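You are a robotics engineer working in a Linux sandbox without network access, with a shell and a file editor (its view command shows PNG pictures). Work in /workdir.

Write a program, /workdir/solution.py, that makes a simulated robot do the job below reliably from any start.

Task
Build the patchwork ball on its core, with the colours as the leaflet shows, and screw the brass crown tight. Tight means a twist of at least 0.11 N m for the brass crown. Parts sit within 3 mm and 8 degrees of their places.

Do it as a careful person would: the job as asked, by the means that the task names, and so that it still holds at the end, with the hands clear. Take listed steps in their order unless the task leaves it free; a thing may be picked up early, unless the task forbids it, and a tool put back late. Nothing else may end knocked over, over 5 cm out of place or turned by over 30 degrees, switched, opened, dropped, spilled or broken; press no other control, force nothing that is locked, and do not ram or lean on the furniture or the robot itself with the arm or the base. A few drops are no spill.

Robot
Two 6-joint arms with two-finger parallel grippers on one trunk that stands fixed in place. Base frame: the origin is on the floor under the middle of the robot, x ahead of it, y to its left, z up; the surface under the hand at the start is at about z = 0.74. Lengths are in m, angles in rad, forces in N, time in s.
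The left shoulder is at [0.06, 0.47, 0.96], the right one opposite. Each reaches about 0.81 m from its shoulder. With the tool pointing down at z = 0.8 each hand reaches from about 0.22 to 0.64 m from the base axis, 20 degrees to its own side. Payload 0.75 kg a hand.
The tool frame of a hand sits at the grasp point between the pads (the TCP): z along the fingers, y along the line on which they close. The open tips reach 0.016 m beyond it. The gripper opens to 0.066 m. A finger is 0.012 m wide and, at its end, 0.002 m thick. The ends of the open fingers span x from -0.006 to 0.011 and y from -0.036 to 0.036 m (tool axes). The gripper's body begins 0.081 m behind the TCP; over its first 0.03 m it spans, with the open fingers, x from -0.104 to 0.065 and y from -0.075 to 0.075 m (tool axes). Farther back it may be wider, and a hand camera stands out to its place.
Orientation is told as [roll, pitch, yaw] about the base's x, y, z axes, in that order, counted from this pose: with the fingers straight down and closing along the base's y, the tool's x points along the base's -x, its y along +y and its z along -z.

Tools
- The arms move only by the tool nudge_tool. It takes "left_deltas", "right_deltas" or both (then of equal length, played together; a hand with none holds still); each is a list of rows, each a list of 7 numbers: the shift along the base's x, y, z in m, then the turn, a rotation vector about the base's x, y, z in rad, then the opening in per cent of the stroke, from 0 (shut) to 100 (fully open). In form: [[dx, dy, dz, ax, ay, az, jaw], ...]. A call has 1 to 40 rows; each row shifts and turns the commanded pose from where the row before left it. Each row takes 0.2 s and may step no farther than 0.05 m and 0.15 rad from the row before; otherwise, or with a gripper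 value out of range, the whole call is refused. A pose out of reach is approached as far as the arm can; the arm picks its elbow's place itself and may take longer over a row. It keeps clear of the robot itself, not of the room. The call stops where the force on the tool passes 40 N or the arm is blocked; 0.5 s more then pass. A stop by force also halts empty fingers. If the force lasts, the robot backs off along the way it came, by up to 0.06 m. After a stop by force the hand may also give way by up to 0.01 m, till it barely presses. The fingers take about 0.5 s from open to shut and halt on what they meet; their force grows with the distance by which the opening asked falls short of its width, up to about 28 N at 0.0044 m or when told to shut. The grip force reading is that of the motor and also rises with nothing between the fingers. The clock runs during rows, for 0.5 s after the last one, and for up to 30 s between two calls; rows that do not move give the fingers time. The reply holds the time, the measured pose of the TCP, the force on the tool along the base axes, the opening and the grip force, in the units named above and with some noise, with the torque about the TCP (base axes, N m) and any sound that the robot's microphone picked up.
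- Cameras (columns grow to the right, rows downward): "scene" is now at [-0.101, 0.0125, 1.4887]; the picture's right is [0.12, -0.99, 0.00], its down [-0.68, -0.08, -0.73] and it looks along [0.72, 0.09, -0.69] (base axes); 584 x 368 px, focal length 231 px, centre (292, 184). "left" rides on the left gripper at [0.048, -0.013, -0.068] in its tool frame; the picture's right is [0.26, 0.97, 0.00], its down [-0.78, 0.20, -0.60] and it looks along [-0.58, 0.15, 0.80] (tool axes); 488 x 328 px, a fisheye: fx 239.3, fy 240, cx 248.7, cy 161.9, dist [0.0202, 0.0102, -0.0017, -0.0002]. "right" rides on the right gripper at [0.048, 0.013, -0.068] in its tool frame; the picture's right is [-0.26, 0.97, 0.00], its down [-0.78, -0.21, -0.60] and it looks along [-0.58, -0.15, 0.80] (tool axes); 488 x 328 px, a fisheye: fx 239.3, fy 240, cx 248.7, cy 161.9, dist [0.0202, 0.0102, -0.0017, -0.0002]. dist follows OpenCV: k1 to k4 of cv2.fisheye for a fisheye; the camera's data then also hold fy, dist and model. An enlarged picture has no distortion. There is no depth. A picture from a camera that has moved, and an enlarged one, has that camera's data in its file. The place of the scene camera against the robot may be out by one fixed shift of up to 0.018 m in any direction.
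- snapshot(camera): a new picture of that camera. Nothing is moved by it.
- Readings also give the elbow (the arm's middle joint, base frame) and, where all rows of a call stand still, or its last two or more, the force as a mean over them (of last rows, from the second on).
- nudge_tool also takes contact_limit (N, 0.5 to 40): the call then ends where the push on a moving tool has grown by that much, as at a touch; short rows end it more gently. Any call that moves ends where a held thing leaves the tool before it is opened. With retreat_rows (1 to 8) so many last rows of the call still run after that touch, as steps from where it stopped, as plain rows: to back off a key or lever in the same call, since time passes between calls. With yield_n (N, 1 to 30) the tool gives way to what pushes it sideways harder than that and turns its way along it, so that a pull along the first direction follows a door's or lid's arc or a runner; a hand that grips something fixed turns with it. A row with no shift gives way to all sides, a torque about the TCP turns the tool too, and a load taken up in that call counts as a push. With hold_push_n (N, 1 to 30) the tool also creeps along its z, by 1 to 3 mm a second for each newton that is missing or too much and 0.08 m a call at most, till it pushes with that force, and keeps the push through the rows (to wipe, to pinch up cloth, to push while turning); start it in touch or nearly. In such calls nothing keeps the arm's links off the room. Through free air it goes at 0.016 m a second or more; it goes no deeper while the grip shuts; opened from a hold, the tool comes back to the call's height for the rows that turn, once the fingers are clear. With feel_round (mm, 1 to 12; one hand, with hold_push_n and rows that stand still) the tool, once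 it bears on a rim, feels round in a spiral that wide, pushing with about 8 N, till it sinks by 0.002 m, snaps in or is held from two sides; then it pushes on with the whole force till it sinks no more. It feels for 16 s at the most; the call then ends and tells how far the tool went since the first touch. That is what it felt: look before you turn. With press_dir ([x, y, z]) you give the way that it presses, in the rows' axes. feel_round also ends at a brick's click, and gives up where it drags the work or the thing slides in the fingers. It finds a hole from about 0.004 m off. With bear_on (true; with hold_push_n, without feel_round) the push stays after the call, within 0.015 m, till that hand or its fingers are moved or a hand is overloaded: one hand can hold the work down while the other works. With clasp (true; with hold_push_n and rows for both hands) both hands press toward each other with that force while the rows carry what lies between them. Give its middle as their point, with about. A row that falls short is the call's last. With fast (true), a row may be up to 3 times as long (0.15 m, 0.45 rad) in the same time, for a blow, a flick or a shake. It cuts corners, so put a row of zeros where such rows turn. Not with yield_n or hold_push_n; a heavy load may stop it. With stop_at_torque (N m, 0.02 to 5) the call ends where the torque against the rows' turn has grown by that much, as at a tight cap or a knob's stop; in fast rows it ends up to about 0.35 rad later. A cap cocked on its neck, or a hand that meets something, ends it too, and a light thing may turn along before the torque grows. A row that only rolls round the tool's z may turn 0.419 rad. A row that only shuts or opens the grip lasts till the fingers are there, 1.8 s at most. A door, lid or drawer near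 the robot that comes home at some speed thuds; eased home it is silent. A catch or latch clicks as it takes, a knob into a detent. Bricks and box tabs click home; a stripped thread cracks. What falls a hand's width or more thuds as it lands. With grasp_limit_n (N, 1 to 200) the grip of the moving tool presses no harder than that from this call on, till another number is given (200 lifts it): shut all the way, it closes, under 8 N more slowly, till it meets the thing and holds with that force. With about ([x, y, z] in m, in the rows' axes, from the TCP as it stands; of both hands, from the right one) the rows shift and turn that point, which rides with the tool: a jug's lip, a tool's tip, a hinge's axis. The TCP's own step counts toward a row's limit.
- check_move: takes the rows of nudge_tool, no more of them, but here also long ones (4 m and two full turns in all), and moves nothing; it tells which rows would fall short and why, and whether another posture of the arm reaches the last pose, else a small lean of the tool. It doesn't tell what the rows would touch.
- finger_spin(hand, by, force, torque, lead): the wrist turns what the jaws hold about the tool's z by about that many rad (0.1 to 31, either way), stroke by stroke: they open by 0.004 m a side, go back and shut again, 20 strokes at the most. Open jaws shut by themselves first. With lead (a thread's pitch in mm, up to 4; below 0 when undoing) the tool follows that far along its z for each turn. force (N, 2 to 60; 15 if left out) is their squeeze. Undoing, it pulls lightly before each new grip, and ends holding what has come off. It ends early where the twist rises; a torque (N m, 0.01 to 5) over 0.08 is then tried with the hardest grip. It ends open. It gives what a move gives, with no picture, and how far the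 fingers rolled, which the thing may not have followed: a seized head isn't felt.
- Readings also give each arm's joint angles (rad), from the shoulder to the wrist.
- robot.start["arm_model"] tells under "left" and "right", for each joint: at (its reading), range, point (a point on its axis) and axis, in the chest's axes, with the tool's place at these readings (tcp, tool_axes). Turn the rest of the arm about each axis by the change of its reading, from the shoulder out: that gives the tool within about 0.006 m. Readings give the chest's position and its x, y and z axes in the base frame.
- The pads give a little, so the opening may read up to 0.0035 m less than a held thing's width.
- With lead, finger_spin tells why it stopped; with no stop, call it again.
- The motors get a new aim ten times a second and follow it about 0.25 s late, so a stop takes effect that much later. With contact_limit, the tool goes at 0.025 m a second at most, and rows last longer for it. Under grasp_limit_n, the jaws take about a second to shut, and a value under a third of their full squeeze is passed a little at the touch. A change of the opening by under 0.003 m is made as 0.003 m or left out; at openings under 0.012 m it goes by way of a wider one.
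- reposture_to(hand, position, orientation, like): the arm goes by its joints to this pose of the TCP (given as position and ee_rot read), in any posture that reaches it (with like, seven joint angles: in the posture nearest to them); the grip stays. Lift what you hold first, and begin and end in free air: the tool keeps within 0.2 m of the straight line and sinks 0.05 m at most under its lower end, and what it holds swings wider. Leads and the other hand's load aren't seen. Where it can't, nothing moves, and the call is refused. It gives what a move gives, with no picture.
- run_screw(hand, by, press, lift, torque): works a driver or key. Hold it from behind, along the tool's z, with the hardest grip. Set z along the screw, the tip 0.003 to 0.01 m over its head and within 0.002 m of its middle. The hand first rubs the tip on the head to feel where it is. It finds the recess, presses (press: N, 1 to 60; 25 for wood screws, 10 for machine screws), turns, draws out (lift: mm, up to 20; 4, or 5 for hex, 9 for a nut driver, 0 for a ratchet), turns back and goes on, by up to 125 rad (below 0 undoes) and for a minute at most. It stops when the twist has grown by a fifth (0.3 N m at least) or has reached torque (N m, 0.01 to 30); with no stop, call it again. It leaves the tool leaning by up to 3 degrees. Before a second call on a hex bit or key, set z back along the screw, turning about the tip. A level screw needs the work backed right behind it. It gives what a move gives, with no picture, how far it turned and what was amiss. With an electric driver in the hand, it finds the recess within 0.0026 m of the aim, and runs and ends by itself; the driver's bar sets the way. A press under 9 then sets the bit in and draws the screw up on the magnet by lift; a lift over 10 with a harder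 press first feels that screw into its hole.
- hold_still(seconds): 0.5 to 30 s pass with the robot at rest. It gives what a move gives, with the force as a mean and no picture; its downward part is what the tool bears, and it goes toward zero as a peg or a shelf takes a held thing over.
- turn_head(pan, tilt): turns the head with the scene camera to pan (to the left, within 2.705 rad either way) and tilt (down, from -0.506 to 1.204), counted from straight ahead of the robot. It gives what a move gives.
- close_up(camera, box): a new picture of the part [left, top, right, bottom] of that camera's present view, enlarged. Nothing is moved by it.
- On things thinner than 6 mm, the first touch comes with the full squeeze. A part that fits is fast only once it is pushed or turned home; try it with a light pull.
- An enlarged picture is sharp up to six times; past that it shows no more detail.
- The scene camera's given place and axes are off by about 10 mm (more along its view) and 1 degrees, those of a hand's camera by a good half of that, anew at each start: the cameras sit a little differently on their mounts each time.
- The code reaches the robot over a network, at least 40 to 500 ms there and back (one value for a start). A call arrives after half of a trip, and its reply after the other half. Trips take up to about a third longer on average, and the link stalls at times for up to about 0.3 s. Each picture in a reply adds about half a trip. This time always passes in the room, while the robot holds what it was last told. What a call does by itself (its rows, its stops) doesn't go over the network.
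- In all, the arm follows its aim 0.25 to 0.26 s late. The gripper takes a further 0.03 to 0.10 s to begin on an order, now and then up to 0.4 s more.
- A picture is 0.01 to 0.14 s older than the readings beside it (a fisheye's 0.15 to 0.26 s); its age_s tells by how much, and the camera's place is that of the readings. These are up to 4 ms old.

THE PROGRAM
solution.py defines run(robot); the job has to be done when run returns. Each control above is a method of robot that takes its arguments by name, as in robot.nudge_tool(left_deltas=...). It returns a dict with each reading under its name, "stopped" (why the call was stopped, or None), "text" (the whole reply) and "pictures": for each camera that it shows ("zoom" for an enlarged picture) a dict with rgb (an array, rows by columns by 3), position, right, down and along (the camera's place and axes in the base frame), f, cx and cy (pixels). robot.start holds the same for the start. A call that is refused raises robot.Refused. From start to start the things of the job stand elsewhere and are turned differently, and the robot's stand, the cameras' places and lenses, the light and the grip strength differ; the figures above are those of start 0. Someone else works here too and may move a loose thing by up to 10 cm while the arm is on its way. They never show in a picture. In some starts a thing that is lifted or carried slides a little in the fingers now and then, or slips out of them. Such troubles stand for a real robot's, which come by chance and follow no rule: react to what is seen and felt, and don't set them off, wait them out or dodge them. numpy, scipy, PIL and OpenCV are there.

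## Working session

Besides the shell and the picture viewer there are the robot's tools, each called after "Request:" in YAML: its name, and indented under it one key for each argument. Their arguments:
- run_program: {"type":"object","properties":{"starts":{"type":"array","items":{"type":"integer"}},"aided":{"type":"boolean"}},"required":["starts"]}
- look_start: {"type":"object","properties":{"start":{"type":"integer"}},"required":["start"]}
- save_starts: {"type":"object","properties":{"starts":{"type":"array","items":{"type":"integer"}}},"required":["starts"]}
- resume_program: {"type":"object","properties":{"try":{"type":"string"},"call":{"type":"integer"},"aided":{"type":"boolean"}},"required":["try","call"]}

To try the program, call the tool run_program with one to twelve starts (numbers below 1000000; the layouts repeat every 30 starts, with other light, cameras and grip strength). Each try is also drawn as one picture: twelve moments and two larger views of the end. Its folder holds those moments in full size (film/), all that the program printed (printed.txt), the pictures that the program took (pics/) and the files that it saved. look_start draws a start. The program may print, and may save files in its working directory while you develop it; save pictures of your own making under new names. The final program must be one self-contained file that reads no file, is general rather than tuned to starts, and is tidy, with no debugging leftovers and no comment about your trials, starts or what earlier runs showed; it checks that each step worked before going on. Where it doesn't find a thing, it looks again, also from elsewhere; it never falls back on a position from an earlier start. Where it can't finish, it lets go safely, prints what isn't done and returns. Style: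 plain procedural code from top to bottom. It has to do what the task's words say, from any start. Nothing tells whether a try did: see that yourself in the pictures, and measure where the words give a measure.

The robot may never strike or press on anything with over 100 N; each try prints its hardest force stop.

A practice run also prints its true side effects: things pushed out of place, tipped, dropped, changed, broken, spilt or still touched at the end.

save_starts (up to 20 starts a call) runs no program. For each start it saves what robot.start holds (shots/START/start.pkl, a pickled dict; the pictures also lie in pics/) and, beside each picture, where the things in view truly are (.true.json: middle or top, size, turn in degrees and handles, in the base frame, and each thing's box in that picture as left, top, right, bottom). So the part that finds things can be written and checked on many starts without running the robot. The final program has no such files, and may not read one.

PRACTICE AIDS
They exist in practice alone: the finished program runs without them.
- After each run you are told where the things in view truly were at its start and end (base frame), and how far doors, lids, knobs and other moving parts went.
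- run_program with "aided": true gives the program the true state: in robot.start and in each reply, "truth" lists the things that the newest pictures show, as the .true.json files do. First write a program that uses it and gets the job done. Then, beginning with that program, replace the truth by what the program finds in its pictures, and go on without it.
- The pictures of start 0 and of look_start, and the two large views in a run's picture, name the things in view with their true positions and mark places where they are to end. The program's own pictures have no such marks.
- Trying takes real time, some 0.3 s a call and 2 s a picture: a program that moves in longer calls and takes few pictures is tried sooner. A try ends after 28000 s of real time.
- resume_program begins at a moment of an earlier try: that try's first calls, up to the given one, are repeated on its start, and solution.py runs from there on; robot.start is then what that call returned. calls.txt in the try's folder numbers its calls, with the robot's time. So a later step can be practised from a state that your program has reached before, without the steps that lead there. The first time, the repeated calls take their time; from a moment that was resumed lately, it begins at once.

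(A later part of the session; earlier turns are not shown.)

```bash
cd /workdir && grep "PULL\| back\|on tip\| on " runs/052_start38/log.txt | head -40; cat exp/x47.py; wc -l src/*.py
```

```text
 536 1123  on tip ([5.0, -1.0, 140.0], 141.0, 1, 'core', [0.303, -0.01], 80.0)
 538 1125  PULL tip 0.008 rise [-0.6  2.   2.5] f [-2.5, 4.1, 8.6] [-4.3, 9.7, -4.9] ball 0.67 [ 1.2 -0.1  0.2] gap 11.9 true [0.303, -0.01, 0.81] 0 [4.0, 1.0, 143.0]
 539 1127   back [-0.3  0.3  0. ] [6.1, -13.3, 2.2] ([5.0, -1.0, 140.0], 141.0, 1, 'core', [0.303, -0.01], 80.0)
 541 1129  PULL tip 0.012 rise [ 0.4 -0.8  8.4] f [6.1, -13.3, 2.2] [6.8, -14.9, -1.2] ball 0.67 [0.9 0.2 0.4] gap 17.5 true [0.303, -0.01, 0.81] 0 [5.0, -2.0, 148.0]
 542 1131   back [ 0.5 -0.2  2.4] [5.7, -12.4, 1.4] ([6.0, -1.0, 142.0], 141.0, 1, 'core', [0.303, -0.01], 80.0)
 547 1146  on ([-1.0, -3.0, 140.0], 141.0, 1, 'core', [0.303, -0.01], 80.0)
 549 1147  PULL on 0.008 rise [-1.6  3.7  2. ] f [9.2, -17.2, 3.0] [-2.8, 6.0, -4.9] ball 0.67 [1.3 0.  0.5] gap 11.1 true [0.303, -0.01, 0.81] 0 [-3.0, 1.0, 142.0]
 550 1149   back [-0.5 -0.2  2. ] [2.8, -6.2, 0.4] ([-1.0, -3.0, 142.0], 141.0, 1, 'core', [0.303, -0.01], 80.0)
 552 1151  PULL on 0.012 rise [-0.7  0.5  7.4] f [2.8, -6.2, 0.4] [-3.0, 4.2, -6.2] ball 0.68 [ 1.5 -0.4  0.5] gap 18.6 true [0.303, -0.01, 0.81] 0 [-2.0, -2.0, 150.0]
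 553 1153   back [-0.2  0.5 -1.6] [9.6, -18.6, 0.2] ([-2.0, -2.0, 140.0], 141.0, 1, 'core', [0.303, -0.01], 80.0)
 555 1156  PULL on 0.016 rise [ 0.2  0.2 14.2] f [9.6, -18.6, 0.2] [-0.1, 0.5, -6.4] ball 0.68 [ 1.4 -0.3  0.2] gap 24.0 true [0.303, -0.01, 0.81] 0 [-2.0, -2.0, 155.0]
 556 1158   back [-0.2 -0.1 -0.4] [7.8, -15.6, 4.6] ([-2.0, -2.0, 140.0], 141.0, 1, 'core', [0.303, -0.01], 80.0)
 559 1167  PULL turned 0.008 rise [ 0.7 -1.4  5.4] f [0.9, -2.9, 5.6] [-0.3, 1.3, -5.1] ball 0.71 [ 1.5 -0.6 -0.1] gap 18.5 true [0.303, -0.01, 0.81] 0 [0.0, -3.0, 145.0]
 560 1169   back [ 0.6 -1.7  1.9] [6.6, -11.9, -1.3] ([0.0, -3.0, 142.0], -58.0, 2, 'core', [0.303, -0.01], 80.0)
 562 1171  PULL turned 0.012 rise [ 0.1  0.1 12.9] f [6.6, -11.9, -1.3] [-2.4, 4.2, -5.4] ball 0.71 [ 1.5 -0.7 -0.1] gap 27.8 true [0.303, -0.01, 0.81] 0 [0.0, -3.0, 154.0]
 563 1174   back [-0.1  0.3  1.3] [6.5, -12.4, -1.1] ([0.0, -3.0, 143.0], -58.0, 2, 'core', [0.303, -0.01], 80.0)
RESUME='/workdir/runs/051_start38/state14.pkl'
def pull(robot,h,seat,tag,up=0.012):
    T0=tool(h); f0=READINGS[h+'_wrist_force']
    follow(robot,h,straight(h,T0,shift(z=up)@T0),0.004,rest=3); T1=tool(h); f1=READINGS[h+'_wrist_force']
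    kind,pose=core()['kind'],core()['pose']; view,_=view_of(robot,h,kind,pose,0.01); H['quiet']=1
    score,p=best_fit(view,kind,[pose,shift(z=.006)@pose],0.008,[.005,.005,.008,.03,.03,.02],None,2); H['quiet']=0
    c=nearest_truth(np.zeros(3),'core')
    P('PULL',tag,up,'rise',difference(T1,T0)[:3]*1e3,'f',f0,f1,'ball %.2f'%score,difference(p,pose,CORE_PIVOT)[:3]*1e3,'gap %.1f'%((held_pose(h)[2,3]-apply(p,(0,0,.13))[2])*1e3),'true',c['centre'],c['tilt'],crown_truth()[0])
    glide(robot,h,T0,0.004); P(' back',difference(tool(h),T0)[:3]*1e3,READINGS[h+'_wrist_force'],crown_truth())
def thread_on(robot,h,seats):
    thing=ARM[h]['load']; _,seat,drop=way_to_seat(h,thing['grip'],seats,obstacles())
    check_core(robot,h,over_seat(h,seat,seat['entry']+.03)); travel(robot,h,over_seat(h,seat,seat['entry']+.02)); look_in_hand(robot,h)
    mouth=apply(inv(thing['grip']['pose']),seat['hole'])
    glide(robot,h,shift(.004)@over_seat(h,seat,.017),.006); stir_down(robot,h,shift(.005)@over_seat(h,seat,.007),mouth,.003,.0005)
    P('on tip',crown_truth()); pull(robot,h,seat,'tip',.008); pull(robot,h,seat,'tip',.012)
    glide(robot,h,over_seat(h,seat,.017),.006); stir_down(robot,h,over_seat(h,seat,.006),mouth,.003,.003)
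    P('on',crown_truth()); pull(robot,h,seat,'on',.008); pull(robot,h,seat,'on',.012); pull(robot,h,seat,'on',.016)
    roll_wrist(robot,h,STROKE,stop_at_torque=.1); pull(robot,h,seat,'turned',.008); pull(robot,h,seat,'turned',.012)
    raise SystemExit
   75 src/a_geometry.py
   96 src/b_models.py
  210 src/c_vision.py
  115 src/d_arm.py
   69 src/e_eyes.py
   70 src/f_kinds.py
  141 src/g_finding.py
  299 src/h_planning.py
  203 src/i_looking.py
  280 src/j_handling.py
  248 src/k_job.py
 1806 total
```

```bash
cd /workdir && cat src/k_job.py
```

```text
# ---------------------------------------------------------------- the job

STROKE = 2.6  # how far the wrist turns to either side while it screws
TIGHT = 0.16  # the twist to reach, with a margin for the readings' noise


# A seat's pose is told in the core's frame, and its hole (the mouth) and the points to press at in the part's own.
# entry: how high over the seat the mouth meets the dowel's tip; bite: how much lower it surely is on the dowel;
# drops: the heights at which the part may be let go; lean: how far the hand may lean

def segment_seats(slots, lower):
    if lower:
        seat = {"pose": shift(z=0.078) @ about_x(np.pi), "hole": (0.01965, 0, 0.042), "entry": 0.0912,
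                "drops": np.arange(68, 11, -4) * MM, "press at": [(0.044, 0, 0)]}
    else:
        seat = {"pose": shift(z=0.0875), "hole": (0.01965, 0, 0), "entry": 0.0397,
                "drops": np.arange(34, 11, -2) * MM, "press at": [(0.021, 0, 0.042)]}
    return [dict(seat, pose=about_z(slot * 60 * DEG) @ seat["pose"], bite=0.007, lean=55 * DEG) for slot in slots]


def ring_seats():
    return [{"pose": shift(z=0.0785) @ about_z(angle * DEG), "hole": (0, 0, 0), "entry": 0.0487, "bite": 0.007,
             "drops": [0.039], "lean": 7 * DEG, "press at": circle(46, 9, 12) * MM} for angle in range(30, 360, 60)]


def crown_seats():
    return [{"pose": shift(z=0.13) @ about_z(angle * DEG), "hole": (0, 0, 0), "entry": 0.011, "bite": 0.005,
             "drops": [0.006], "lean": 4 * DEG} for angle in range(0, 360, 45)]


def make_way(robot, things):
    """Bring one of the things to a handy spot, or else look at them closely, or else move what stands by them."""
    things = sorted(things, key=lambda thing: min(norm(middle(thing) - shoulder(hand)) for hand in SIDE))
    if move_aside(robot, things):
        return
    unsure = [thing for thing in things if thing["doubt"] > 0.01]
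    near = [other for other in THINGS[1:] if other["pose"] is not None and not fixed(other)
            and any(0 < norm(middle(other) - middle(thing)) < 0.15 for thing in things)]
    if unsure:
        visit(robot, unsure[0])
    elif not move_aside(robot, near):
        SCENE["refuted"].append(middle(things[0]))
        lose(things[0])


def bring_to_seat(robot, name, seats, flat_side_up=False):
    """Fetch a part and thread it on; gives the part, the hand, the seat and the height left above that."""
    for _ in range(20):
        if core()["doubt"] > 0.01:
            if visit(robot, core()):
                bring_core_near(robot)
            continue
        things = [thing for thing in THINGS if thing["name"] == name]
        find_all(robot, things, max(1, len(things) - 1) if flat_side_up else 1)
        things = [thing for thing in things if thing["pose"] is not None]
        if flat_side_up:
            things = sorted(things, key=lambda thing: thing["pose"][2, 2])[:len(seats)]
        for thing in things:
            thing["seats"] = seats
        plan = plan_fitting(things, seats)
        if plan is None:
            make_way(robot, things)
        elif pick_up(robot, *plan):
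            thing, hand, _ = plan
            threaded = thread_on(robot, hand, seats)
            if threaded:
                return thing, hand, *threaded
            if holding(hand):
                set_down(robot, hand, stances_for(thing))
    raise RuntimeError(f"the {name} part couldn't be brought to its place")


def add_to_ball(thing, pose):
    THINGS[:] = [other for other in THINGS if other is not thing]
    kind, place = core()["kind"], inv(core()["pose"]) @ pose
    core()["kind"] = dict(kind, shape=kind["shape"] + moved(thing["kind"]["shape"], place),
                          bulk=kind["bulk"] + moved(thing["kind"]["bulk"], place),
                          grips=HIGH_CORE_GRIPS if place[2, 3] < 0.08 else [])


def make_it_sit(robot, hand, thing, seat, drop):
    """Look at a part that has been let go, and press it down or straighten it; tell whether it is on its seat."""
    lookout, spins, pushes = tool(hand), [0, 120, -120], 0
    for _ in range(10):
        pose = inspect_seat(robot, hand, thing["kind"], seat, drop)
        if pose is None:
            if not spins:
                return False
            go_facing(robot, hand, apply(core()["pose"] @ seat["pose"], thing["kind"]["middle"]), spins.pop(0), 0, 0.1)
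            lookout = tool(hand)
            continue
        miss = seat_miss(pose, seat)
        if miss[2] > 0.009:
            press_down(robot, seat, pose)
            travel(robot, hand, lookout)
        elif abs(miss[5]) > 3.8 * DEG and pushes < 3 and (pusher := straighten(robot, seat, miss[5])):
            hand, lookout, drop, pushes = pusher, tool(pusher), 0, pushes + 1
        else:
            add_to_ball(thing, displaced(core()["pose"] @ seat["pose"], miss * [0, 0, 0, 0, 0, 1], seat["hole"]))
            return True
    raise RuntimeError(f"the {thing['name']} part hangs above its seat")


def fit_part(robot, name, seats, flat_side_up=False):
    """Put one part on one of the seats; gives that seat."""
    for _ in range(4):
        thing, hand, seat, drop = bring_to_seat(robot, name, seats, flat_side_up)
        widths = opening(hand) + np.array([2.5, 1.75, 1]) * RELEASE_OPENING
        width = next((width for width in widths if clearance(tool(hand), hand_points(width), obstacles()) > 0), widths[-1])
        let_go(robot, hand, width, shift(z=max(0.045, 0.065 - drop)) @ tool(hand))
        if make_it_sit(robot, hand, thing, seat, drop):
            return seat
    raise RuntimeError(f"the {name} part wouldn't stay on")


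def roll_wrist(robot, hand, angle, **options):
    """Turn the last joint alone to that angle; tell whether it got there."""
    return follow(robot, hand, [np.r_[joints(hand)[:5], angle]], rest=2, **options)


def regrip_crown(robot, hand, seat):
    """Open, turn the wrist back and centre it on the crown; gives the crown's height over its seat, or None."""
    let_go(robot, hand, FULL_OPENING, shift(z=0.012) @ tool(hand))
    roll_wrist(robot, hand, -STROKE)
    kind, guess = KINDS["crown"], shift(z=0.003) @ core()["pose"] @ seat["pose"]
    view, mask = view_of(robot, hand, kind, guess, 0.012)
    score, pose = best_fit(view, kind, [guess @ about_z(angle * DEG) for angle in (0, 10, 20)], 0.012, STANDING, mask)
    if score < 0.3:
        return None
    core()["pose"] = site_pose([*pose[:2, 3], heading(core()["pose"])])
    goal = frame(guess[:3, 3] * UP + [*pose[:2, 3], 0.03]) @ about_z(heading(tool(hand) @ DOWN)) @ DOWN
    glide(robot, hand, goal, 0.006)
    settle(robot, hand, goal, 1.6 * MM)
    return seat_miss(pose, seat)[2]


def tighten(robot, hand):
    """Turn on in small steps, bearing down so that the core stays put; tell whether the twist grew enough."""
    def twist(sink):
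        glide(robot, hand, shift(z=-sink) @ tool(hand) @ about_z(0.07))
        return READINGS[hand + "_torque"][2]

    friction = np.mean([twist(0) for _ in range(4)])
    set_jaws(robot, hand, 0)
    twists = [0, 0]
    while len(twists) < 20 and np.mean(twists[-3:]) < TIGHT:
        twists.append(twist(0.0006) - friction)
    return np.mean(twists[-3:]) >= TIGHT


def run_crown_down(robot, hand, seat):
    """Turn the crown stroke by stroke and tighten it; tell whether it stayed on the screw."""
    for _ in range(16):
        free = roll_wrist(robot, hand, STROKE, stop_at_torque=0.1)
        height = regrip_crown(robot, hand, seat)
        if height is None:
            return False
        if free or height > 0.003:
            set_jaws(robot, hand, 0)
        elif tighten(robot, hand):
            return True
    raise RuntimeError("the crown wouldn't come tight")


def screw_crown(robot):
    for _ in range(3):
        crown, hand, seat, _ = bring_to_seat(robot, "crown", crown_seats())
        tight = run_crown_down(robot, hand, seat)
        let_go(robot, hand, FULL_OPENING, shift(z=0.05) @ tool(hand))
        if tight:
            add_to_ball(crown, core()["pose"] @ seat["pose"])
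            return
    raise RuntimeError("the crown wouldn't stay on the screw")


def note_fixtures():
    """The peg board, the ring's rest, the robot's own plate, and the leaflet behind the farthest thing."""
    known = [thing for thing in THINGS if thing["pose"] is not None]
    pegs = [apply(thing["pose"], (0.01965, 0, 0))[:2] for thing in known if thing["pose"][2, 2] < -0.9]
    if pegs:
        centre, sides, angle = cv2.minAreaRect(np.float32(pegs))
        x, y = np.array(sides) / 2 / MM + 41
        FIXTURES.extend(moved([block((-x, x), (-y, y), (0, 13))], shift(*centre, TABLE) @ about_z(angle * DEG)))
    for peg in pegs:
        FIXTURES.extend(moved([block((-5, 5), (-5, 5), (0, 35))], shift(*peg, TABLE)))
    for thing in known:
        if thing["name"] == "ring":
            FIXTURES.extend(moved([solid(lathe([(59, 0), (59, 22)], 16))], shift(*middle(thing)[:2], TABLE)))
    farthest = max(middle(thing)[0] + thing["kind"]["radius"] for thing in known)
    FIXTURES.extend(moved([block((0, 50), (-700, 700), (0, 260))], shift(farthest + 0.012, 0, TABLE)))
    FIXTURES.extend(moved([block((-200, 165), (-700, 700), (0, 95))], shift(z=TABLE)))


def prepare(robot):
    """Find everything, learn the arms' errors on the core, and slide it to where both hands reach it."""
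    for name in ["core", "ring", "crown"] + 4 * ["red", "blue", "cream"]:
        THINGS.append({"name": name, "kind": KINDS[KIND_OF[name]], "pose": None})
    SCENE["picture"] = robot.start["pictures"]["scene"]
    for hand in SIDE:
        learn_mount(robot, hand)
    find_all(robot, [core()], 1)
    hands = sorted(SIDE, key=lambda hand: norm(middle(core()) - shoulder(hand)))
    if not any(study_core(robot, hands, [(0, 0), (70, 15), (130, -15), (-60, -15), (-120, 15)]) for _ in range(3)):
        raise RuntimeError("the core can't be made out")
    measured(core(), core()["pose"])
    find_all(robot, [thing for thing in THINGS if thing["name"] == "ring"], 1)
    holders = sorted((thing for thing in THINGS[1:] if thing["pose"] is not None and fixed(thing)),
                     key=lambda thing: middle(thing)[1])
    for thing in holders[:1] + holders[1:][-1:]:
        visit(robot, thing)
    note_fixtures()
    for _ in range(3):
        bring_core_near(robot)
        if study_core(robot, ("right", "left"), [(0, 0), (110, -10), (-110, 10)]):
            return


def build_layer(robot, colours, lower):
    for slot, name in enumerate(colours):
        seats = segment_seats((slot, slot + 3), lower)
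        while seats:
            taken = fit_part(robot, name, seats, lower)
            seats = [seat for seat in seats if seat is not taken]


def withdraw(robot):
    """Put down what is still held, and take both hands away."""
    for hand in SIDE:
        if holding(hand):
            set_down(robot, hand, stances_for(ARM[hand]["load"]))
    for hand in SIDE:
        park(robot, hand)


def run(robot):
    READINGS.update(robot.start)
    try:
        prepare(robot)
        build_layer(robot, ("red", "blue", "cream"), True)
        fit_part(robot, "ring", ring_seats())
        build_layer(robot, ("blue", "cream", "red"), False)
        screw_crown(robot)
        print("The ball is built and its crown is tight.")
    except (RuntimeError, robot.Refused) as trouble:
        print(f"Stopped: {trouble}. Not yet fitted: {', '.join(thing['name'] for thing in THINGS[1:])}.")
    withdraw(robot)
```

```bash
cd /workdir && cat src/j_handling.py
```

```text
# ---------------------------------------------------------------- handling things

def take_hold(robot, hand, thing, grip):
    """Look at a thing from close by, go in and shut the fingers on it."""
    planned = thing["pose"] @ grip["pose"]
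    ARM[hand]["jaw"] = 100 * min(1, (grip["width"] + SPARE_OPENING) / FULL_OPENING)
    travel(robot, hand, standoff(hand, planned))
    if not look_at(robot, hand, thing):
        return False
    goal = thing["pose"] @ grip["pose"]
    miss = difference(goal, planned)
    blocked = reach_cost(hand, level_pose(thing) @ grip["pose"], grip["width"], obstacles(thing)) == np.inf
    if norm(miss[:3]) > (0.002 if blocked else 0.015) or norm(miss[3:]) > (3 if blocked else 12) * DEG:
        return False
    glide(robot, hand, standoff(hand, goal, 0.66))
    glide(robot, hand, shift(z=0.0005) @ goal, 0.012)
    settle(robot, hand, goal)
    # a hard grip that comes slanting at a segment's taper may shoot it away
    slippery = thing["kind"] is KINDS["segment"] and thing["pose"][2, 2] > 0.9 and lean(goal) > 35 * DEG
    for width in (grip["width"] - 0.007, 0):
        set_jaws(robot, hand, width, grasp_limit_n=10 if slippery else 200)
        if abs(opening(hand) - grip["width"]) > 0.0038:
            let_go(robot, hand, grip["width"] + SPARE_OPENING, standoff(hand, tool(hand)))
            thing.update(doubt=0.02, missed=thing.get("missed", []) + [grip["width"]])
            return False
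    return True


def let_go(robot, hand, width, retreat):
    set_jaws(robot, hand, width)
    ARM[hand].pop("load", {}).pop("grip", None)
    glide(robot, hand, retreat)


def holding(hand):
    """Tell whether the load is still in the fingers; if it isn't, it counts as lost."""
    thing = ARM[hand].get("load")
    if thing and opening(hand) < 0.4 * thing["grip"]["width"]:
        lose(ARM[hand].pop("load"))
    return "load" in ARM[hand]


def pick_up(robot, thing, hand, grip):
    if not take_hold(robot, hand, thing, grip):
        return False
    thing.update(grip=dict(grip, pose=inv(thing["pose"]) @ tool(hand)), pose=None)
    ARM[hand]["load"] = thing
    glide(robot, hand, shift(z=0.04) @ tool(hand), 0.01)
    if holding(hand):
        look_in_hand(robot, hand)
    return holding(hand)


def set_down(robot, hand, stances):
    """Put the load on a free spot of the table, in the first of the stances that its grip allows."""
    thing = ARM[hand]["load"]
    goal = plan_setting_down(hand, thing, stances) @ thing["grip"]["pose"]
    travel(robot, hand, shift(z=0.03) @ goal)
    if holding(hand):
        glide(robot, hand, shift(z=0.004) @ goal, 0.008)
    if holding(hand):
        pose = shift(z=-0.003) @ held_pose(hand)
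        let_go(robot, hand, opening(hand) + SPARE_OPENING, standoff(hand, tool(hand)))
        thing.update(pose=pose, doubt=0.02)
        look_at(robot, hand, thing)


def move_aside(robot, things):
    """Bring one of the things to a handy spot, the right way up or else as it lies; tell whether there was a way."""
    options = [(thing, stances_for(thing)) for thing in things]
    options += [(thing, [lying(SEGMENT, SEGMENT_MIDDLE, -thing["pose"][2, :3])]) for thing in things
                if thing["kind"] is KINDS["segment"]]
    for thing, stances in options:
        plan = plan_moving(thing, stances)
        if plan:
            if pick_up(robot, thing, *plan):
                set_down(robot, plan[0], stances)
            return True
    return False


def pull_core(robot, hand, grip, end):
    """Slide the heavy core over the table, easing some of its weight."""
    if not take_hold(robot, hand, core(), grip):
        return
    held = inv(tool(hand)) @ core()["pose"]
    goal = shift(*end - core()["pose"][:2, 3]) @ tool(hand)
    step = difference(goal, tool(hand))[:3]
    aim = frame(0.012 * step / norm(step) + 0.008 * UP) @ goal
    glide(robot, hand, shift(z=0.008) @ tool(hand))
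    glide(robot, hand, shift(z=-0.008) @ aim, 0.008)
    lag = difference(aim, tool(hand))[:3]
    glide(robot, hand, frame(-0.8 * lag) @ tool(hand), 0.008)
    core().update(pose=upright(tool(hand) @ held), doubt=0.015)
    let_go(robot, hand, FULL_OPENING, standoff(hand, tool(hand)))
    look_at(robot, hand, core())


def bring_core_near(robot):
    """Clear a way and slide the core to where both hands can work on it."""
    for _ in range(30):
        way = SCENE["core's way"] = plan_core_way()
        loose = [(min(norm(way - middle(thing)[:2], axis=1).min(), norm(way[-1] - middle(thing)[:2]) - 0.02)
                  - thing["kind"]["radius"], thing) for thing in THINGS[1:] if thing["pose"] is not None and not fixed(thing)]
        loose = sorted(loose, key=score_of)
        if move_aside(robot, [thing for room, thing in loose if room < 0.072]):
            continue
        if norm(way[-1] - way[0]) < 0.012:
            break
        plan = plan_slide(way)
        if plan:
            pull_core(robot, *plan)
        elif not move_aside(robot, [thing for room, thing in loose if room < 0.13]):
            break
    SCENE["core's way"] = []


def fixed(thing):
    """Tell whether a thing still sits on its peg or rest."""
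    return underside(thing) > 0.007


def over_seat(hand, seat, height):
    grip = ARM[hand]["load"]["grip"]
    return shift(z=height) @ core()["pose"] @ seat_pose(seat, grip) @ grip["pose"]


def seat_miss(pose, seat):
    """How a pose lies against a seat, in the core's axes: the shift of its hole and its turn."""
    there = inv(core()["pose"]) @ pose
    spin = 0 if seat["hole"][0] else heading(there) - heading(seat["pose"])
    return difference(there, seat["pose"] @ about_z(spin), seat["hole"])


def check_core(robot, hand, near):
    """Measure the core from beside a pose, where the load hides the least of it."""
    points, solids = hand_points(FULL_OPENING), obstacles()
    options = []
    for x, y in [(x, y) for x in (-0.08, -0.04, 0, 0.04, 0.08) for y in (-0.06, 0, 0.06)]:
        T = near @ shift(x, y)
        T = shift(z=max(0, near[2, 3] - T[2, 3])) @ T
        if strain(hand, T) < np.inf and clearance(T, points, solids) > 0.005:
            view = {"eye": T @ ARM[hand]["mount"], "f": 240, "centre": np.array([200, 190]), "rgb": np.zeros((380, 400)),
                    "screens": [(finger_shapes(opening(hand)), T),
                                (ARM[hand]["load"]["kind"]["shape"], T @ inv(ARM[hand]["load"]["grip"]["pose"]))]}
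            options.append((len(outline(view, core()["kind"]["shape"], core()["pose"])["at"]) * (1 - np.hypot(x, y)), T))
    travel(robot, hand, max(options, key=score_of, default=(0, near))[1])
    if not holding(hand):
        return False
    kind, pose = core()["kind"], core()["pose"]
    view, _ = view_of(robot, hand, kind, pose, 0.01)
    score, pose = best_fit(view, kind, [upright(pose)], 0.008, [0.005, 0.005, 0.002, 0.002, 0.002, 0.01], None, 2)
    if score > 0.38:
        core()["pose"] = shift(z=pose[2, 3] - TABLE) @ upright(pose)
    else:
        refind_core(robot)
    return score > 0.38


def stir(robot, hand, pivot, step, radius):
    """Shift a point of the tool a little while the wrist makes it circle, so that a hole slips over its dowel."""
    start = tool(hand)
    lever = apply(start, pivot) - apply(start, -0.1998 * UP)
    poses = [start]
    for k in range(1, 13):
        aside = step * [1, 1, 0] + radius * min(1, (12 - k) / 2) * about_z(abs(k - 6) * 72 * DEG)[:3, 0]
        poses.append(displaced(start, np.r_[aside + UP * step[2] * k / 12, np.cross(lever, aside) / (lever @ lever)], pivot))
    poses.append(poses[-1])
    return play(robot, hand, [difference(b, a).tolist() + [ARM[hand]["jaw"]] for a, b in zip(poses, poses[1:])])


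def stir_down(robot, hand, goal, pivot, stride, radius):
    """Stir the tool down to a pose, stride by stride, until it is there or something holds it up."""
    asked = np.inf
    for _ in range(14):
        miss = difference(tool(hand), goal, pivot)[:3]
        asked = min(asked, miss[2])
        lag, step = miss[2] - asked, -np.r_[0.6 * miss[:2], min(stride, miss[2])]
        if miss[2] < 0.0015 or lag > 0.008 or not stir(robot, hand, pivot, step, radius + 0.2 * lag):
            return
        asked += step[2]


def thread_on(robot, hand, seats):
    """Lower the load onto a seat's dowel, as far as the fingers fit; gives the seat and the height left, or None."""
    thing = ARM[hand]["load"]
    for aim in np.array([(0, 0), (0, 0), (1.5, 0), (-1, 1.5), (-1, -1.5)]) * MM:
        _, seat, drop = way_to_seat(hand, thing["grip"], seats, obstacles())
        if seat is None or not check_core(robot, hand, over_seat(hand, seat, seat["entry"] + 0.03)):
            return None
        travel(robot, hand, over_seat(hand, seat, seat["entry"] + 0.02))
        if not holding(hand) or not look_in_hand(robot, hand):
            return None
        _, seat, drop = way_to_seat(hand, thing["grip"], [seat], obstacles())
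        if seat is None:
            continue
        mouth = apply(inv(thing["grip"]["pose"]), seat["hole"])
        glide(robot, hand, over_seat(hand, seat, seat["entry"] + 0.006), 0.006)
        engaged = max(drop, seat["entry"] - seat["bite"])
        stir_down(robot, hand, shift(*aim) @ over_seat(hand, seat, engaged), mouth, 0.003, 0.003)
        if not holding(hand):
            return seat, seat["entry"]
        seen = look_in_hand(robot, hand)
        miss = seat_miss(held_pose(hand), seat)
        if seen and miss[2] < seat["entry"] - 0.5 * seat["bite"] and norm(miss[:2]) < 0.004:
            if norm(miss[3:]) > 2 * DEG:
                glide(robot, hand, over_seat(hand, seat, max(drop, miss[2] - 0.003)), 0.006)
            if miss[2] > drop + 0.003:
                stir_down(robot, hand, over_seat(hand, seat, drop), mouth, 0.014, 0.0015)
            return seat, seat_miss(held_pose(hand), seat)[2]
        glide(robot, hand, shift(z=0.025) @ tool(hand), 0.008)
        if not holding(hand):
            return seat, seat["entry"]
    return None


def press_down(robot, seat, pose):
    """Push a part that hangs above its seat down with the shut fingertips."""
    height, solids, ways = seat_miss(pose, seat)[2], obstacles(), []
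    spot = max(np.array(seat["press at"]), key=lambda point: apply(pose, point)[2])
    spot = apply(core()["pose"] @ seat["pose"], spot)
    for hand in SIDE:
        for spin in np.arange(0, 360, 15) * DEG:
            for tilt in np.array([0, -12, 12]) * DEG:
                T = frame(spot) @ about_z(spin) @ about_y(tilt) @ DOWN @ shift(-0.0025, 0, -0.016)
                room = clearance(shift(z=0.005) @ T, hand_points(0), solids)
                cost = strain(hand, T) + strain(hand, shift(z=height + 0.015) @ T) + abs(tilt) - 100 * min(room, 0)
                ways.append((cost, hand, T))
    cost, hand, T = min(ways, key=score_of)
    if cost < np.inf:
        ARM[hand]["jaw"] = 0
        travel(robot, hand, shift(z=height + 0.015) @ T)
        stir_down(robot, hand, shift(z=0.006) @ T, 0.016 * UP, 0.008, 0.002)
        glide(robot, hand, shift(z=height + 0.03) @ T)
        set_jaws(robot, hand, FULL_OPENING)


def inspect_seat(robot, hand, kind, seat, drop):
    """The pose of a part that has been let go over its seat, or None if it isn't there."""
    seated = core()["pose"] @ seat["pose"]
    view, _ = view_of(robot, hand, kind, shift(z=drop / 2) @ seated, 0.008 + drop / 2)
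    fits = []
    for height in np.linspace(0, drop, int(drop / 0.006) + 2):
        pose = shift(z=height) @ seated
        mask = colour_mask(view, kind["shape"], pose, kind["middle"], 0.005)
        for angle in (0, -7, 7):
            start = displaced(pose, [0, 0, 0, 0, 0, angle * DEG], seat["hole"])
            fits.append(fit(view, kind["shape"], start, start, [0.001, 0.001, 0.003, 0.04, 0.04, 0.1], seat["hole"], mask))
    score, pose = max(fits, key=score_of)
    return pose if score > 0.4 else None


def straighten(robot, seat, askew):
    """Push a segment that sits askew into line with one open finger; gives the hand that did, or None."""
    kind, seated = KINDS["segment"], core()["pose"] @ seat["pose"]
    side = np.sign(askew * seated[2, 2])
    normal, spot = np.array([-0.5, 0.866 * side, 0]), np.array([40.2, 22.4 * side, 9])
    pushes = pinches(spot, spot - normal * FULL_OPENING / MM, 4.5, 0)
    outward = seated[:3, :3] @ normal
    aside = frame(0.009 * outward)
    _, hand, push = next(ways_to_pick({"kind": kind, "pose": aside @ seated}, pushes), (None, None, None))
    if hand is None:
        return None
    ARM[hand]["jaw"] = 100
    travel(robot, hand, aside @ seated @ push["pose"] @ shift(z=-STANDOFF))
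    pose = inspect_seat(robot, hand, kind, seat, 0)
    if pose is not None:
        goal = displaced(pose, seat_miss(pose, seat) * [0, 0, 0, 0, 0, -1], seat["hole"]) @ push["pose"]
        glide(robot, hand, aside @ goal @ shift(z=-0.03))
        settle(robot, hand, aside @ goal @ shift(z=-0.03))
        glide(robot, hand, aside @ goal, 0.008)
        for _ in range(7):
            left = difference(tool(hand), goal)[:3] @ outward
            if left > 0.7 * MM:
                glide(robot, hand, frame(-0.6 * left * outward) @ tool(hand), 0.003)
        glide(robot, hand, aside @ goal, 0.005)
        glide(robot, hand, aside @ goal @ shift(z=-STANDOFF))
    return hand
```

```bash
cd /workdir && cat src/d_arm.py; cat exp/hooks.py
```

```text
# ---------------------------------------------------------------- arms

SIDE = {"left": 1, "right": -1}
LOWEST = np.array([-3.054, -1.815, 0.035, -3.054, -1.833, -3.054])
HIGHEST = np.array([3.054, 1.2217, 3.107, 3.054, 2.199, 3.054])
FRICTION = np.array([3.5, 9.5, 6.0, 1.5, 0.5, 3.5]) * 1e-3  # how far a moving joint trails its command
DOWN = about_y(np.pi)
FULL_OPENING = 0.066
READINGS = {}
ARM = {hand: {"offset": np.zeros(6), "slack": np.zeros(6), "jaw": 100} for hand in SIDE}


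def shoulder(hand):
    return np.array([0.06, 0.47 * SIDE[hand], 0.96])


def forward(hand, q):
    return (frame(shoulder(hand)) @ about_z(q[0]) @ about_y(q[1]) @ shift(0.0595, 0, 0.3) @ about_y(q[2])
            @ shift(z=0.3) @ about_z(q[3]) @ about_y(q[4]) @ about_z(q[5]) @ shift(z=0.1998))


def inverse(hand, T):
    """The joint angles for a tool pose, or None beyond the arm's length."""
    upper, bend = np.hypot(0.0595, 0.3), np.arctan2(0.0595, 0.3)
    wrist = T[:3, 3] - 0.1998 * T[:3, 2] - shoulder(hand)
    cosine = (wrist @ wrist - upper ** 2 - 0.09) / (0.6 * upper)
    if abs(cosine) > 1:
        return None
    elbow = np.arccos(cosine)
    swing = np.arctan2(wrist[1], wrist[0])
    lean = np.arctan2(np.hypot(*wrist[:2]), wrist[2]) - np.arctan2(0.3 * np.sin(elbow), upper + 0.3 * cosine)
    M = (about_z(swing) @ about_y(lean + elbow)).T @ T
    return np.array([swing, lean - bend, elbow + bend, np.arctan2(M[1, 2], M[0, 2]),
                     np.arccos(np.clip(M[2, 2], -1, 1)), np.arctan2(M[2, 1], -M[2, 0])])


def motor_angles(hand):
    R = Rotation.from_euler("xyz", READINGS[hand + "_ee_rot"]).as_matrix()
    return inverse(hand, frame(READINGS[hand + "_position"], R) @ DOWN)


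def joints(hand):
    return motor_angles(hand) + ARM[hand]["offset"]


def tool(hand):
    return forward(hand, joints(hand))


def opening(hand):
    return READINGS[hand + "_gripper_width"]


def sag(q):
    elbow, forearm = 0.306 * np.sin(q[1] + 0.196), 0.3 * np.sin(q[1] + q[2])
    return np.array([0, 0.05 * elbow + 0.031 * forearm, 0.031 * forearm, 0, 0, 0])


def commanded(hand, q, slack):
    """The pose to ask for so that the arm, sagging and trailing, comes to the joint angles q."""
    return forward(hand, q - ARM[hand]["offset"] + slack - sag(q))


def play(robot, hand, rows, **options):
    """Send rows; tell whether all of them ran."""
    for first in range(0, len(rows), 40):
        reply = robot.nudge_tool(**{hand + "_deltas": rows[first:first + 40]}, **options)
        READINGS.update(reply)
        if reply["stopped"] or any("out of reach" in key for key in reply):
            ARM[hand]["slack"] = sag(joints(hand))
            return False
    return True


def follow(robot, hand, path, stride=0.045, rest=0, **options):
    """Go through a list of joint angles, leading each joint by what its friction holds back."""
    arm, q = ARM[hand], joints(hand)
    pose, rows = commanded(hand, q, arm["slack"]), []
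    for goal in path:
        slack = np.where(abs(goal - q) > 1.5e-3, FRICTION * np.sign(goal - q), arm["slack"])
        count = 1
        while True:
            poses = [pose] + [commanded(hand, q + (goal - q) * t, arm["slack"] + (slack - arm["slack"]) * t)
                              for t in np.arange(1, count + 1) / count]
            steps = np.array([difference(b, a) for a, b in zip(poses, poses[1:])])
            excess = max(norm(steps[:, :3], axis=1).max() / stride, norm(steps[:, 3:], axis=1).max() / 0.145)
            if excess <= 1:
                break
            count = int(np.ceil(count * excess))
        rows += [step + [arm["jaw"]] for step in steps.tolist()]
        pose, q, arm["slack"] = poses[-1], goal, slack
    return play(robot, hand, rows + [[0] * 6 + [arm["jaw"]]] * rest, **options)


def straight(hand, start, goal, spacing=0.02):
    """Joint angles along the straight way between two tool poses."""
    step = difference(goal, start)
    count = int(max(norm(step[:3]) / spacing, norm(step[3:]) / 0.14)) + 1
    return [inverse(hand, displaced(start, step * t)) for t in np.arange(1, count + 1) / count]


def settle(robot, hand, goal, tolerance=2 * MM):
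    """Correct the tool's pose by its readings until it is within the tolerance."""
    for _ in range(6):
        miss, q, aim = difference(goal, tool(hand)), joints(hand), inverse(hand, goal)
        if aim is None or (norm(miss[:2]) < tolerance and abs(miss[2]) < 0.75 * tolerance):
            return
        follow(robot, hand, [q + 0.7 * (aim - q)], stride=0.003, rest=1)


def set_jaws(robot, hand, width, **options):
    ARM[hand]["jaw"] = float(np.clip(100 * width / FULL_OPENING, 0, 100))
    play(robot, hand, [[0] * 6 + [ARM[hand]["jaw"]]], **options)


# ======== development hooks
import pickle,os,time,traceback
np.set_printoptions(precision=1,suppress=True,linewidth=200)
G=globals(); H={'calls':0,'views':0,'truth':[],'depth':0,'last':None,'stage':0}
class Proxy:
    def __init__(s,r): s.r=r; s.start=r.start; s.Refused=r.Refused
    def __getattr__(s,n):
        def call(**k):
            rep=getattr(s.r,n)(**k); H['calls']+=1
            if 'truth' in rep: watch(rep['truth'])
            odd=[(a,b) for a,b in rep.items() if b and (a=='stopped' or 'sound' in a or 'heard' in a or 'reach' in a or 'short' in a)]
            if odd: P('!!',n,str(odd)[:260])
            return rep
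        return call
LOGF=open('log.txt','w')
def P(*a): print('%4d %4.0f'%(H['calls'],READINGS.get('time',0)),' '*H['depth'],*a,flush=True,file=LOGF)
def watch(tr):
    old=H['truth']; H['truth']=tr
    c=nearest_truth(np.zeros(3),'core')
    if c:
        now={}
        for t in tr:
            d=(np.array(t['centre'])-c['centre'])*1e3
            if 'ball segment' in t['name'] and np.hypot(*d[:2])<40 and min(abs(d[2]+70-56.5),abs(d[2]+70-107.5))<3:
                now[round((d[2]+70)/50),round((np.arctan2(d[1],d[0])/DEG-c['yaw'])/60)%6]=(t['yaw']-c['yaw']+30)%60-30
        was=H.setdefault('yaws',{})
        if any(abs(now[k]-was[k])>2.5 for k in now if k in was): P('^^ yaws',*['%+.0f'%now[k] for k in sorted(now)],'core',c['centre'][:2],c['yaw'],c['tilt'],*[f.name for f in traceback.extract_stack()[-12:-2] if f.name not in('g','call','play','follow')]); was.update(now)
        for k in now: was.setdefault(k,now[k])
    if len(old)==len(tr):
        for a,b in zip(old,tr):
            d=norm(np.subtract(a['centre'],b['centre']))
            near=min(norm(tool(h)[:3,3]-b['centre']) for h in SIDE)
            if a['name']==b['name'] and d>.0035 and near>.075 and max(a['centre'][2],b['centre'][2])<(.82 if 'core' in a['name'] else .78): P('~~ moved',a['name'],a['centre'],b['centre'],b['yaw'],b['tilt'],'hand %.2f'%near)
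def nearest_truth(p,word=''):
    c=[t for t in H['truth'] if word in t['name'] and 'rest' not in t['name']]
    return min(c,key=lambda t:norm(np.array(t['centre'])-p)) if c else None
def wrapf(name,before=None,after=None,nest=False):
    f=G[name]
    def g(*a,**k):
        if before: before(*a,**k)
        H['depth']+=nest
        try: r=f(*a,**k)
        finally: H['depth']-=nest
        if after: after(r,*a,**k)
        return r
    G[name]=g
def keepview(tag,view,shape,T,guess,score):
    os.makedirs('log',exist_ok=True); i=H['views']; H['views']+=1
    slim=lambda sh:[{k:(v.astype(np.float32) if isinstance(v,np.ndarray) else v) for k,v in p.items()} for p in sh]
    nm=lambda sh:next((n for n in('SEGMENT','RING','CROWN','CORE') if sh is G[n]),None) or (('BALL',list(H.get('ball',[]))) if len(sh)>10 else slim(sh))
    v={a:b for a,b in view.items() if a in('rgb','f','eye','centre')}; v['screens']=[(nm(s),p) for s,p in view['screens']]
    pickle.dump((tag,v,dict(shape=nm(shape),T=T,guess=guess,score=score)),open('log/%d.pkl'%i,'wb')); return i
def error(kind,T):
    k=next((n for n in('segment','ring','crown') if kind is KINDS[n]),'core'); p=apply(T,{'segment':(.0333,0,.021),'ring':(0,0,.0045),'crown':(0,0,.016),'core':(0,0,.07)}[k])
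    t=nearest_truth(p,{'segment':'ball segment','ring':'braid'}.get(k,k)); return 'err %s lean %.0f'%((p-t['centre'])*1e3,lean(tool(H['hand']))/DEG) if t else ''
def after_best(r,view,kind,poses,*a,**k):
    if H.get('quiet'): return
    if traceback.extract_stack()[-3].name=='any_way_up': return
    d=difference(r[1],poses[0] if len(poses)<10 else poses[len(poses)//2],kind['middle'])
    tag=traceback.extract_stack()[-3].name
    if tag=='look_in_hand': R=tool(H['hand'])[:3,:3]; d=np.r_[d[:3]@R,d[3:]@R]
    P('#%d'%keepview(tag,view,kind['shape'],r[1],poses[0],r[0]),tag,'n%d'%len(poses),'%.2f'%r[0],d[:3]*1e3,d[3:]/DEG,error(kind,r[1]))
wrapf('best_fit',after=after_best)
wrapf('close_view',before=lambda r,h,*a:H.update(hand=h),after=lambda v,*a:H.update(view=v))
wrapf('any_way_up',after=lambda r,*a:H.get('quiet') or P('any way',['%.2f'%f[0] for f in r]))
def before_find(view,ground): H['quiet']=1; H['miss']=missing(); pickle.dump(({a:b for a,b in view.items() if a in('rgb','f','eye','centre')},H['truth']),open('survey%d.pkl'%H['calls'],'wb'))
def after_find(r,*a):
    H['quiet']=0; P('found',[(t['name'],(middle(t)[:2]*1e3).astype(int).tolist()) if t['pose'] is not None else (t['name'],'MISSING') for t in H['miss']] if len(H['miss'])<5 else 'missing %s'%[t['name'] for t in missing()])
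wrapf('find_missing',before_find,after_find)
wrapf('learn_mount',after=lambda r,*a:P('mount %.2f'%r))
wrapf('study_core',after=lambda r,robot,*a:P('calib',r,ARM['left']['offset']/DEG,ARM['right']['offset']/DEG,SITES[-1]*[1e3,1e3,1/DEG],(nearest_truth(np.zeros(3),'core') or {}).get('centre')))
def gripinfo(thing,h,g):
    T=thing['pose']@g['pose']; return '%s %s at %s lean %.0f cost %.1f q %s'%(thing['name'],h,middle(thing)*1e3,lean(T)/DEG,g['cost'],inverse(h,T))
wrapf('take_hold',lambda r,h,t,g:P('TAKE',gripinfo(t,h,g)),lambda ok,r,h,t,g:P('grip',ok,'w %.1f/%.1f'%(H.get('w',0)*1e3,g['width']*1e3)),True)
wrapf('set_jaws',lambda r,h,w,**k:H.update(w0=opening(h)),lambda _,r,h,w,**k:w<H['w0'] and H.update(w=opening(h)))
wrapf('settle',lambda r,h,goal,*a:H.update(c0=H['calls'],m0=difference(goal,tool(h))),lambda ok,r,h,goal,*a:P('settle',H['m0'][:3]*1e3,H['calls']-H['c0'],difference(goal,tool(h))[:3]*1e3,'%.1f'%(norm(difference(goal,tool(h))[3:])/DEG)))
wrapf('set_down',lambda *a:P('SET DOWN'),None,True)
wrapf('pull_core',lambda r,h,g,end:P('PULL to',end*1e3),lambda *a:P('pulled',None if core()['pose'] is None else core()['pose'][:2,3]*1e3),True)
wrapf('thread_on',lambda *a:P('THREAD'),lambda r,*a:P('threaded',r and (round(heading(r[0]['pose'])/DEG),round(r[1]*1e3))),True)
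def note(h,goal,pivot):
    m=difference(tool(h),goal,pivot)[:3]*1e3; H['trace'].append('%.1f,%.1f|%.0f(%.0f)'%(*m,READINGS[h+'_wrist_force'][2]))
def before_down(r,h,goal,pivot,*a): H['trace']=[]; H['goal']=goal,pivot; note(h,goal,pivot)
wrapf('stir',after=lambda ok,r,h,*a:note(h,*H['goal']))
wrapf('stir_down',before_down,lambda *a:P('stirred',*H['trace']))
wrapf('straighten',lambda r,seat,a:P('STRAIGHTEN %.1f'%(a/DEG)),lambda h,*a:P('straightened',h),True)
wrapf('refind_core',lambda r:P('REFIND CORE'),lambda *a:P('refound',core()['pose'][:2,3]*1e3,(nearest_truth(np.zeros(3),'core') or {}).get('centre')),True)
wrapf('make_way',lambda *a:P('MAKE WAY'),None,True)
wrapf('press_down',lambda r,seat,pose:P('PRESS'),None,True)
def true_seat(p):
    c=nearest_truth(p,'core'); t=nearest_truth(p,H['part'])
    if not c: return ''
    d=(np.array(t['centre'])-c['centre'])*1e3
    return '| TRUE %s r %.0f az %.0f z %.0f yaw %.0f tilt %s'%(t['name'][:5],np.hypot(*d[:2]),(np.arctan2(d[1],d[0])/DEG-c['yaw']+30)%60-30,d[2]+70,(t['yaw']-c['yaw']+30)%60-30,t['tilt'])
def after_inspect(T,robot,h,kind,seat,*a):
    s=core()['pose']@seat['pose']; i=keepview('inspect',H['view'],kind['shape'],s if T is None else T,s,0)
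    P('#%d INSPECT'%i,None if T is None else seat_miss(T,seat)*[1e3,1e3,1e3,1/DEG,1/DEG,1/DEG],true_seat(apply(s,kind['middle'])+[0,0,.015]))
wrapf('inspect_seat',after=after_inspect)
wrapf('add_to_ball',lambda t,T:H.setdefault('ball',[]).append((KIND_OF[t['name']].upper(),inv(core()['pose'])@T)))
def crown_truth():
    c=nearest_truth(np.zeros(3),'core'); t=nearest_truth(np.zeros(3),'crown')
    return (((np.array(t['centre'])-c['centre'])*1e3+[0,0,54]).round().tolist(),t['yaw'],t['tilt'],'core',c['centre'][:2],c['yaw']) if c and t else ''
wrapf('roll_wrist',after=lambda ok,r,h,a,**k:a>0 and P('stroke',ok,'q5 %.2f'%joints(h)[5],'Tz',READINGS[h+'_torque'][2],READINGS[h+'_wrist_force'],crown_truth(),yaws()))
wrapf('regrip_crown',after=lambda z,*a:P('regrip',z and round(z*1e3,1),core()['pose'][:2,3]*1e3))
wrapf('glide',after=lambda ok,r,h,*a,**k:'tz' in H and H['tz'].append(READINGS[h+'_torque'][2]))
wrapf('tighten',lambda *a:H.update(tz=[]),lambda ok,*a:P('tighten',ok,H.pop('tz'),crown_truth(),yaws()))
def yaws():
    c=nearest_truth(np.zeros(3),'core')
    if not c: return ''
    out=[]
    for t in H['truth']:
        if 'ball segment' in t['name']:
            d=(np.array(t['centre'])-c['centre'])*1e3; az=np.arctan2(d[1],d[0])/DEG-c['yaw']
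            out.append((round((d[2]+70)/50),round(az/60)%6,t['name'][0]+('%+.0f'%((t['yaw']-c['yaw']+30)%60-30) if np.hypot(*d[:2])<40 else '(off)')+('' if min(abs(d[2]+70-56.5),abs(d[2]+70-107.5))<2 else 'z%.0f'%(d[2]+70))))
    return ' '.join(o[2] for o in sorted(out))
def final(): P('FINAL',yaws(),crown_truth(),'cpu %.0f'%time.process_time())
def checkpoint():
    strip=lambda t:{k:v for k,v in t.items() if k!='kind'}
    pickle.dump((ARM,SIGHTINGS,SITES,[strip(t) for t in THINGS],FIXTURES,{k:v for k,v in SCENE.items()},H.get('ball',[]),H['stage'],H['calls'],H.get('taken',[])),open('state%d.pkl'%H['stage'],'wb')); P('CHECKPOINT',H['stage'])
def restore(path):
    a,SIGHTINGS[:],SITES[:],th,FIXTURES[:],sc,ball,H['skip'],H['calls'],H['taken']=pickle.load(open(path,'rb'))
    for h in SIDE: ARM[h].update(a[h])
    SCENE.update(sc); THINGS[:]=[dict(t,kind=KINDS[KIND_OF[t['name']]]) for t in th]
    for h in SIDE:
        if 'load' in ARM[h]: ARM[h]['load']=next(t for t in THINGS if 'grip' in t)
    for n,T in ball:
        add_to_ball({'name':{'SEGMENT':'red'}.get(n,n.lower()),'kind':KINDS[n.lower()]},core()['pose']@T)
def staged(name):
    f=G[name]
    def g(*a,**k):
        H['stage']+=1; taken=H.setdefault('taken',[])
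        if H['stage']<=H.get('skip',0):
            return next(s for s in a[2] if np.allclose(s['pose'],taken[H['stage']-1])) if name=='fit_part' else None
        if H['stage']>G.get('STOP',99): raise SystemExit
        H['part']=a[1] if len(a)>1 else ''; P('=====',name,a[1] if len(a)>1 else ''); r=f(*a,**k); taken.append(r['pose'] if isinstance(r,dict) else None); checkpoint(); return r
    G[name]=g
wrapf('withdraw',lambda *a:P('WITHDRAW',repr(__import__('sys').exc_info()[1])))
staged('prepare'); staged('fit_part')
real_run=run
def run(robot):
    READINGS.update(robot.start)
    if G.get('RESUME'): restore(RESUME); watch(robot.start.get('truth',[])); P('START',yaws())
    try: G.get('experiment',real_run)(Proxy(robot))
    except SystemExit: pass
    except Exception: P('CRASH',*[l.strip().split('\n')[0][-40:] for l in traceback.format_tb(__import__('sys').exc_info()[2])[-3:]],traceback.format_exc().splitlines()[-1])
    final(); P('END')
```

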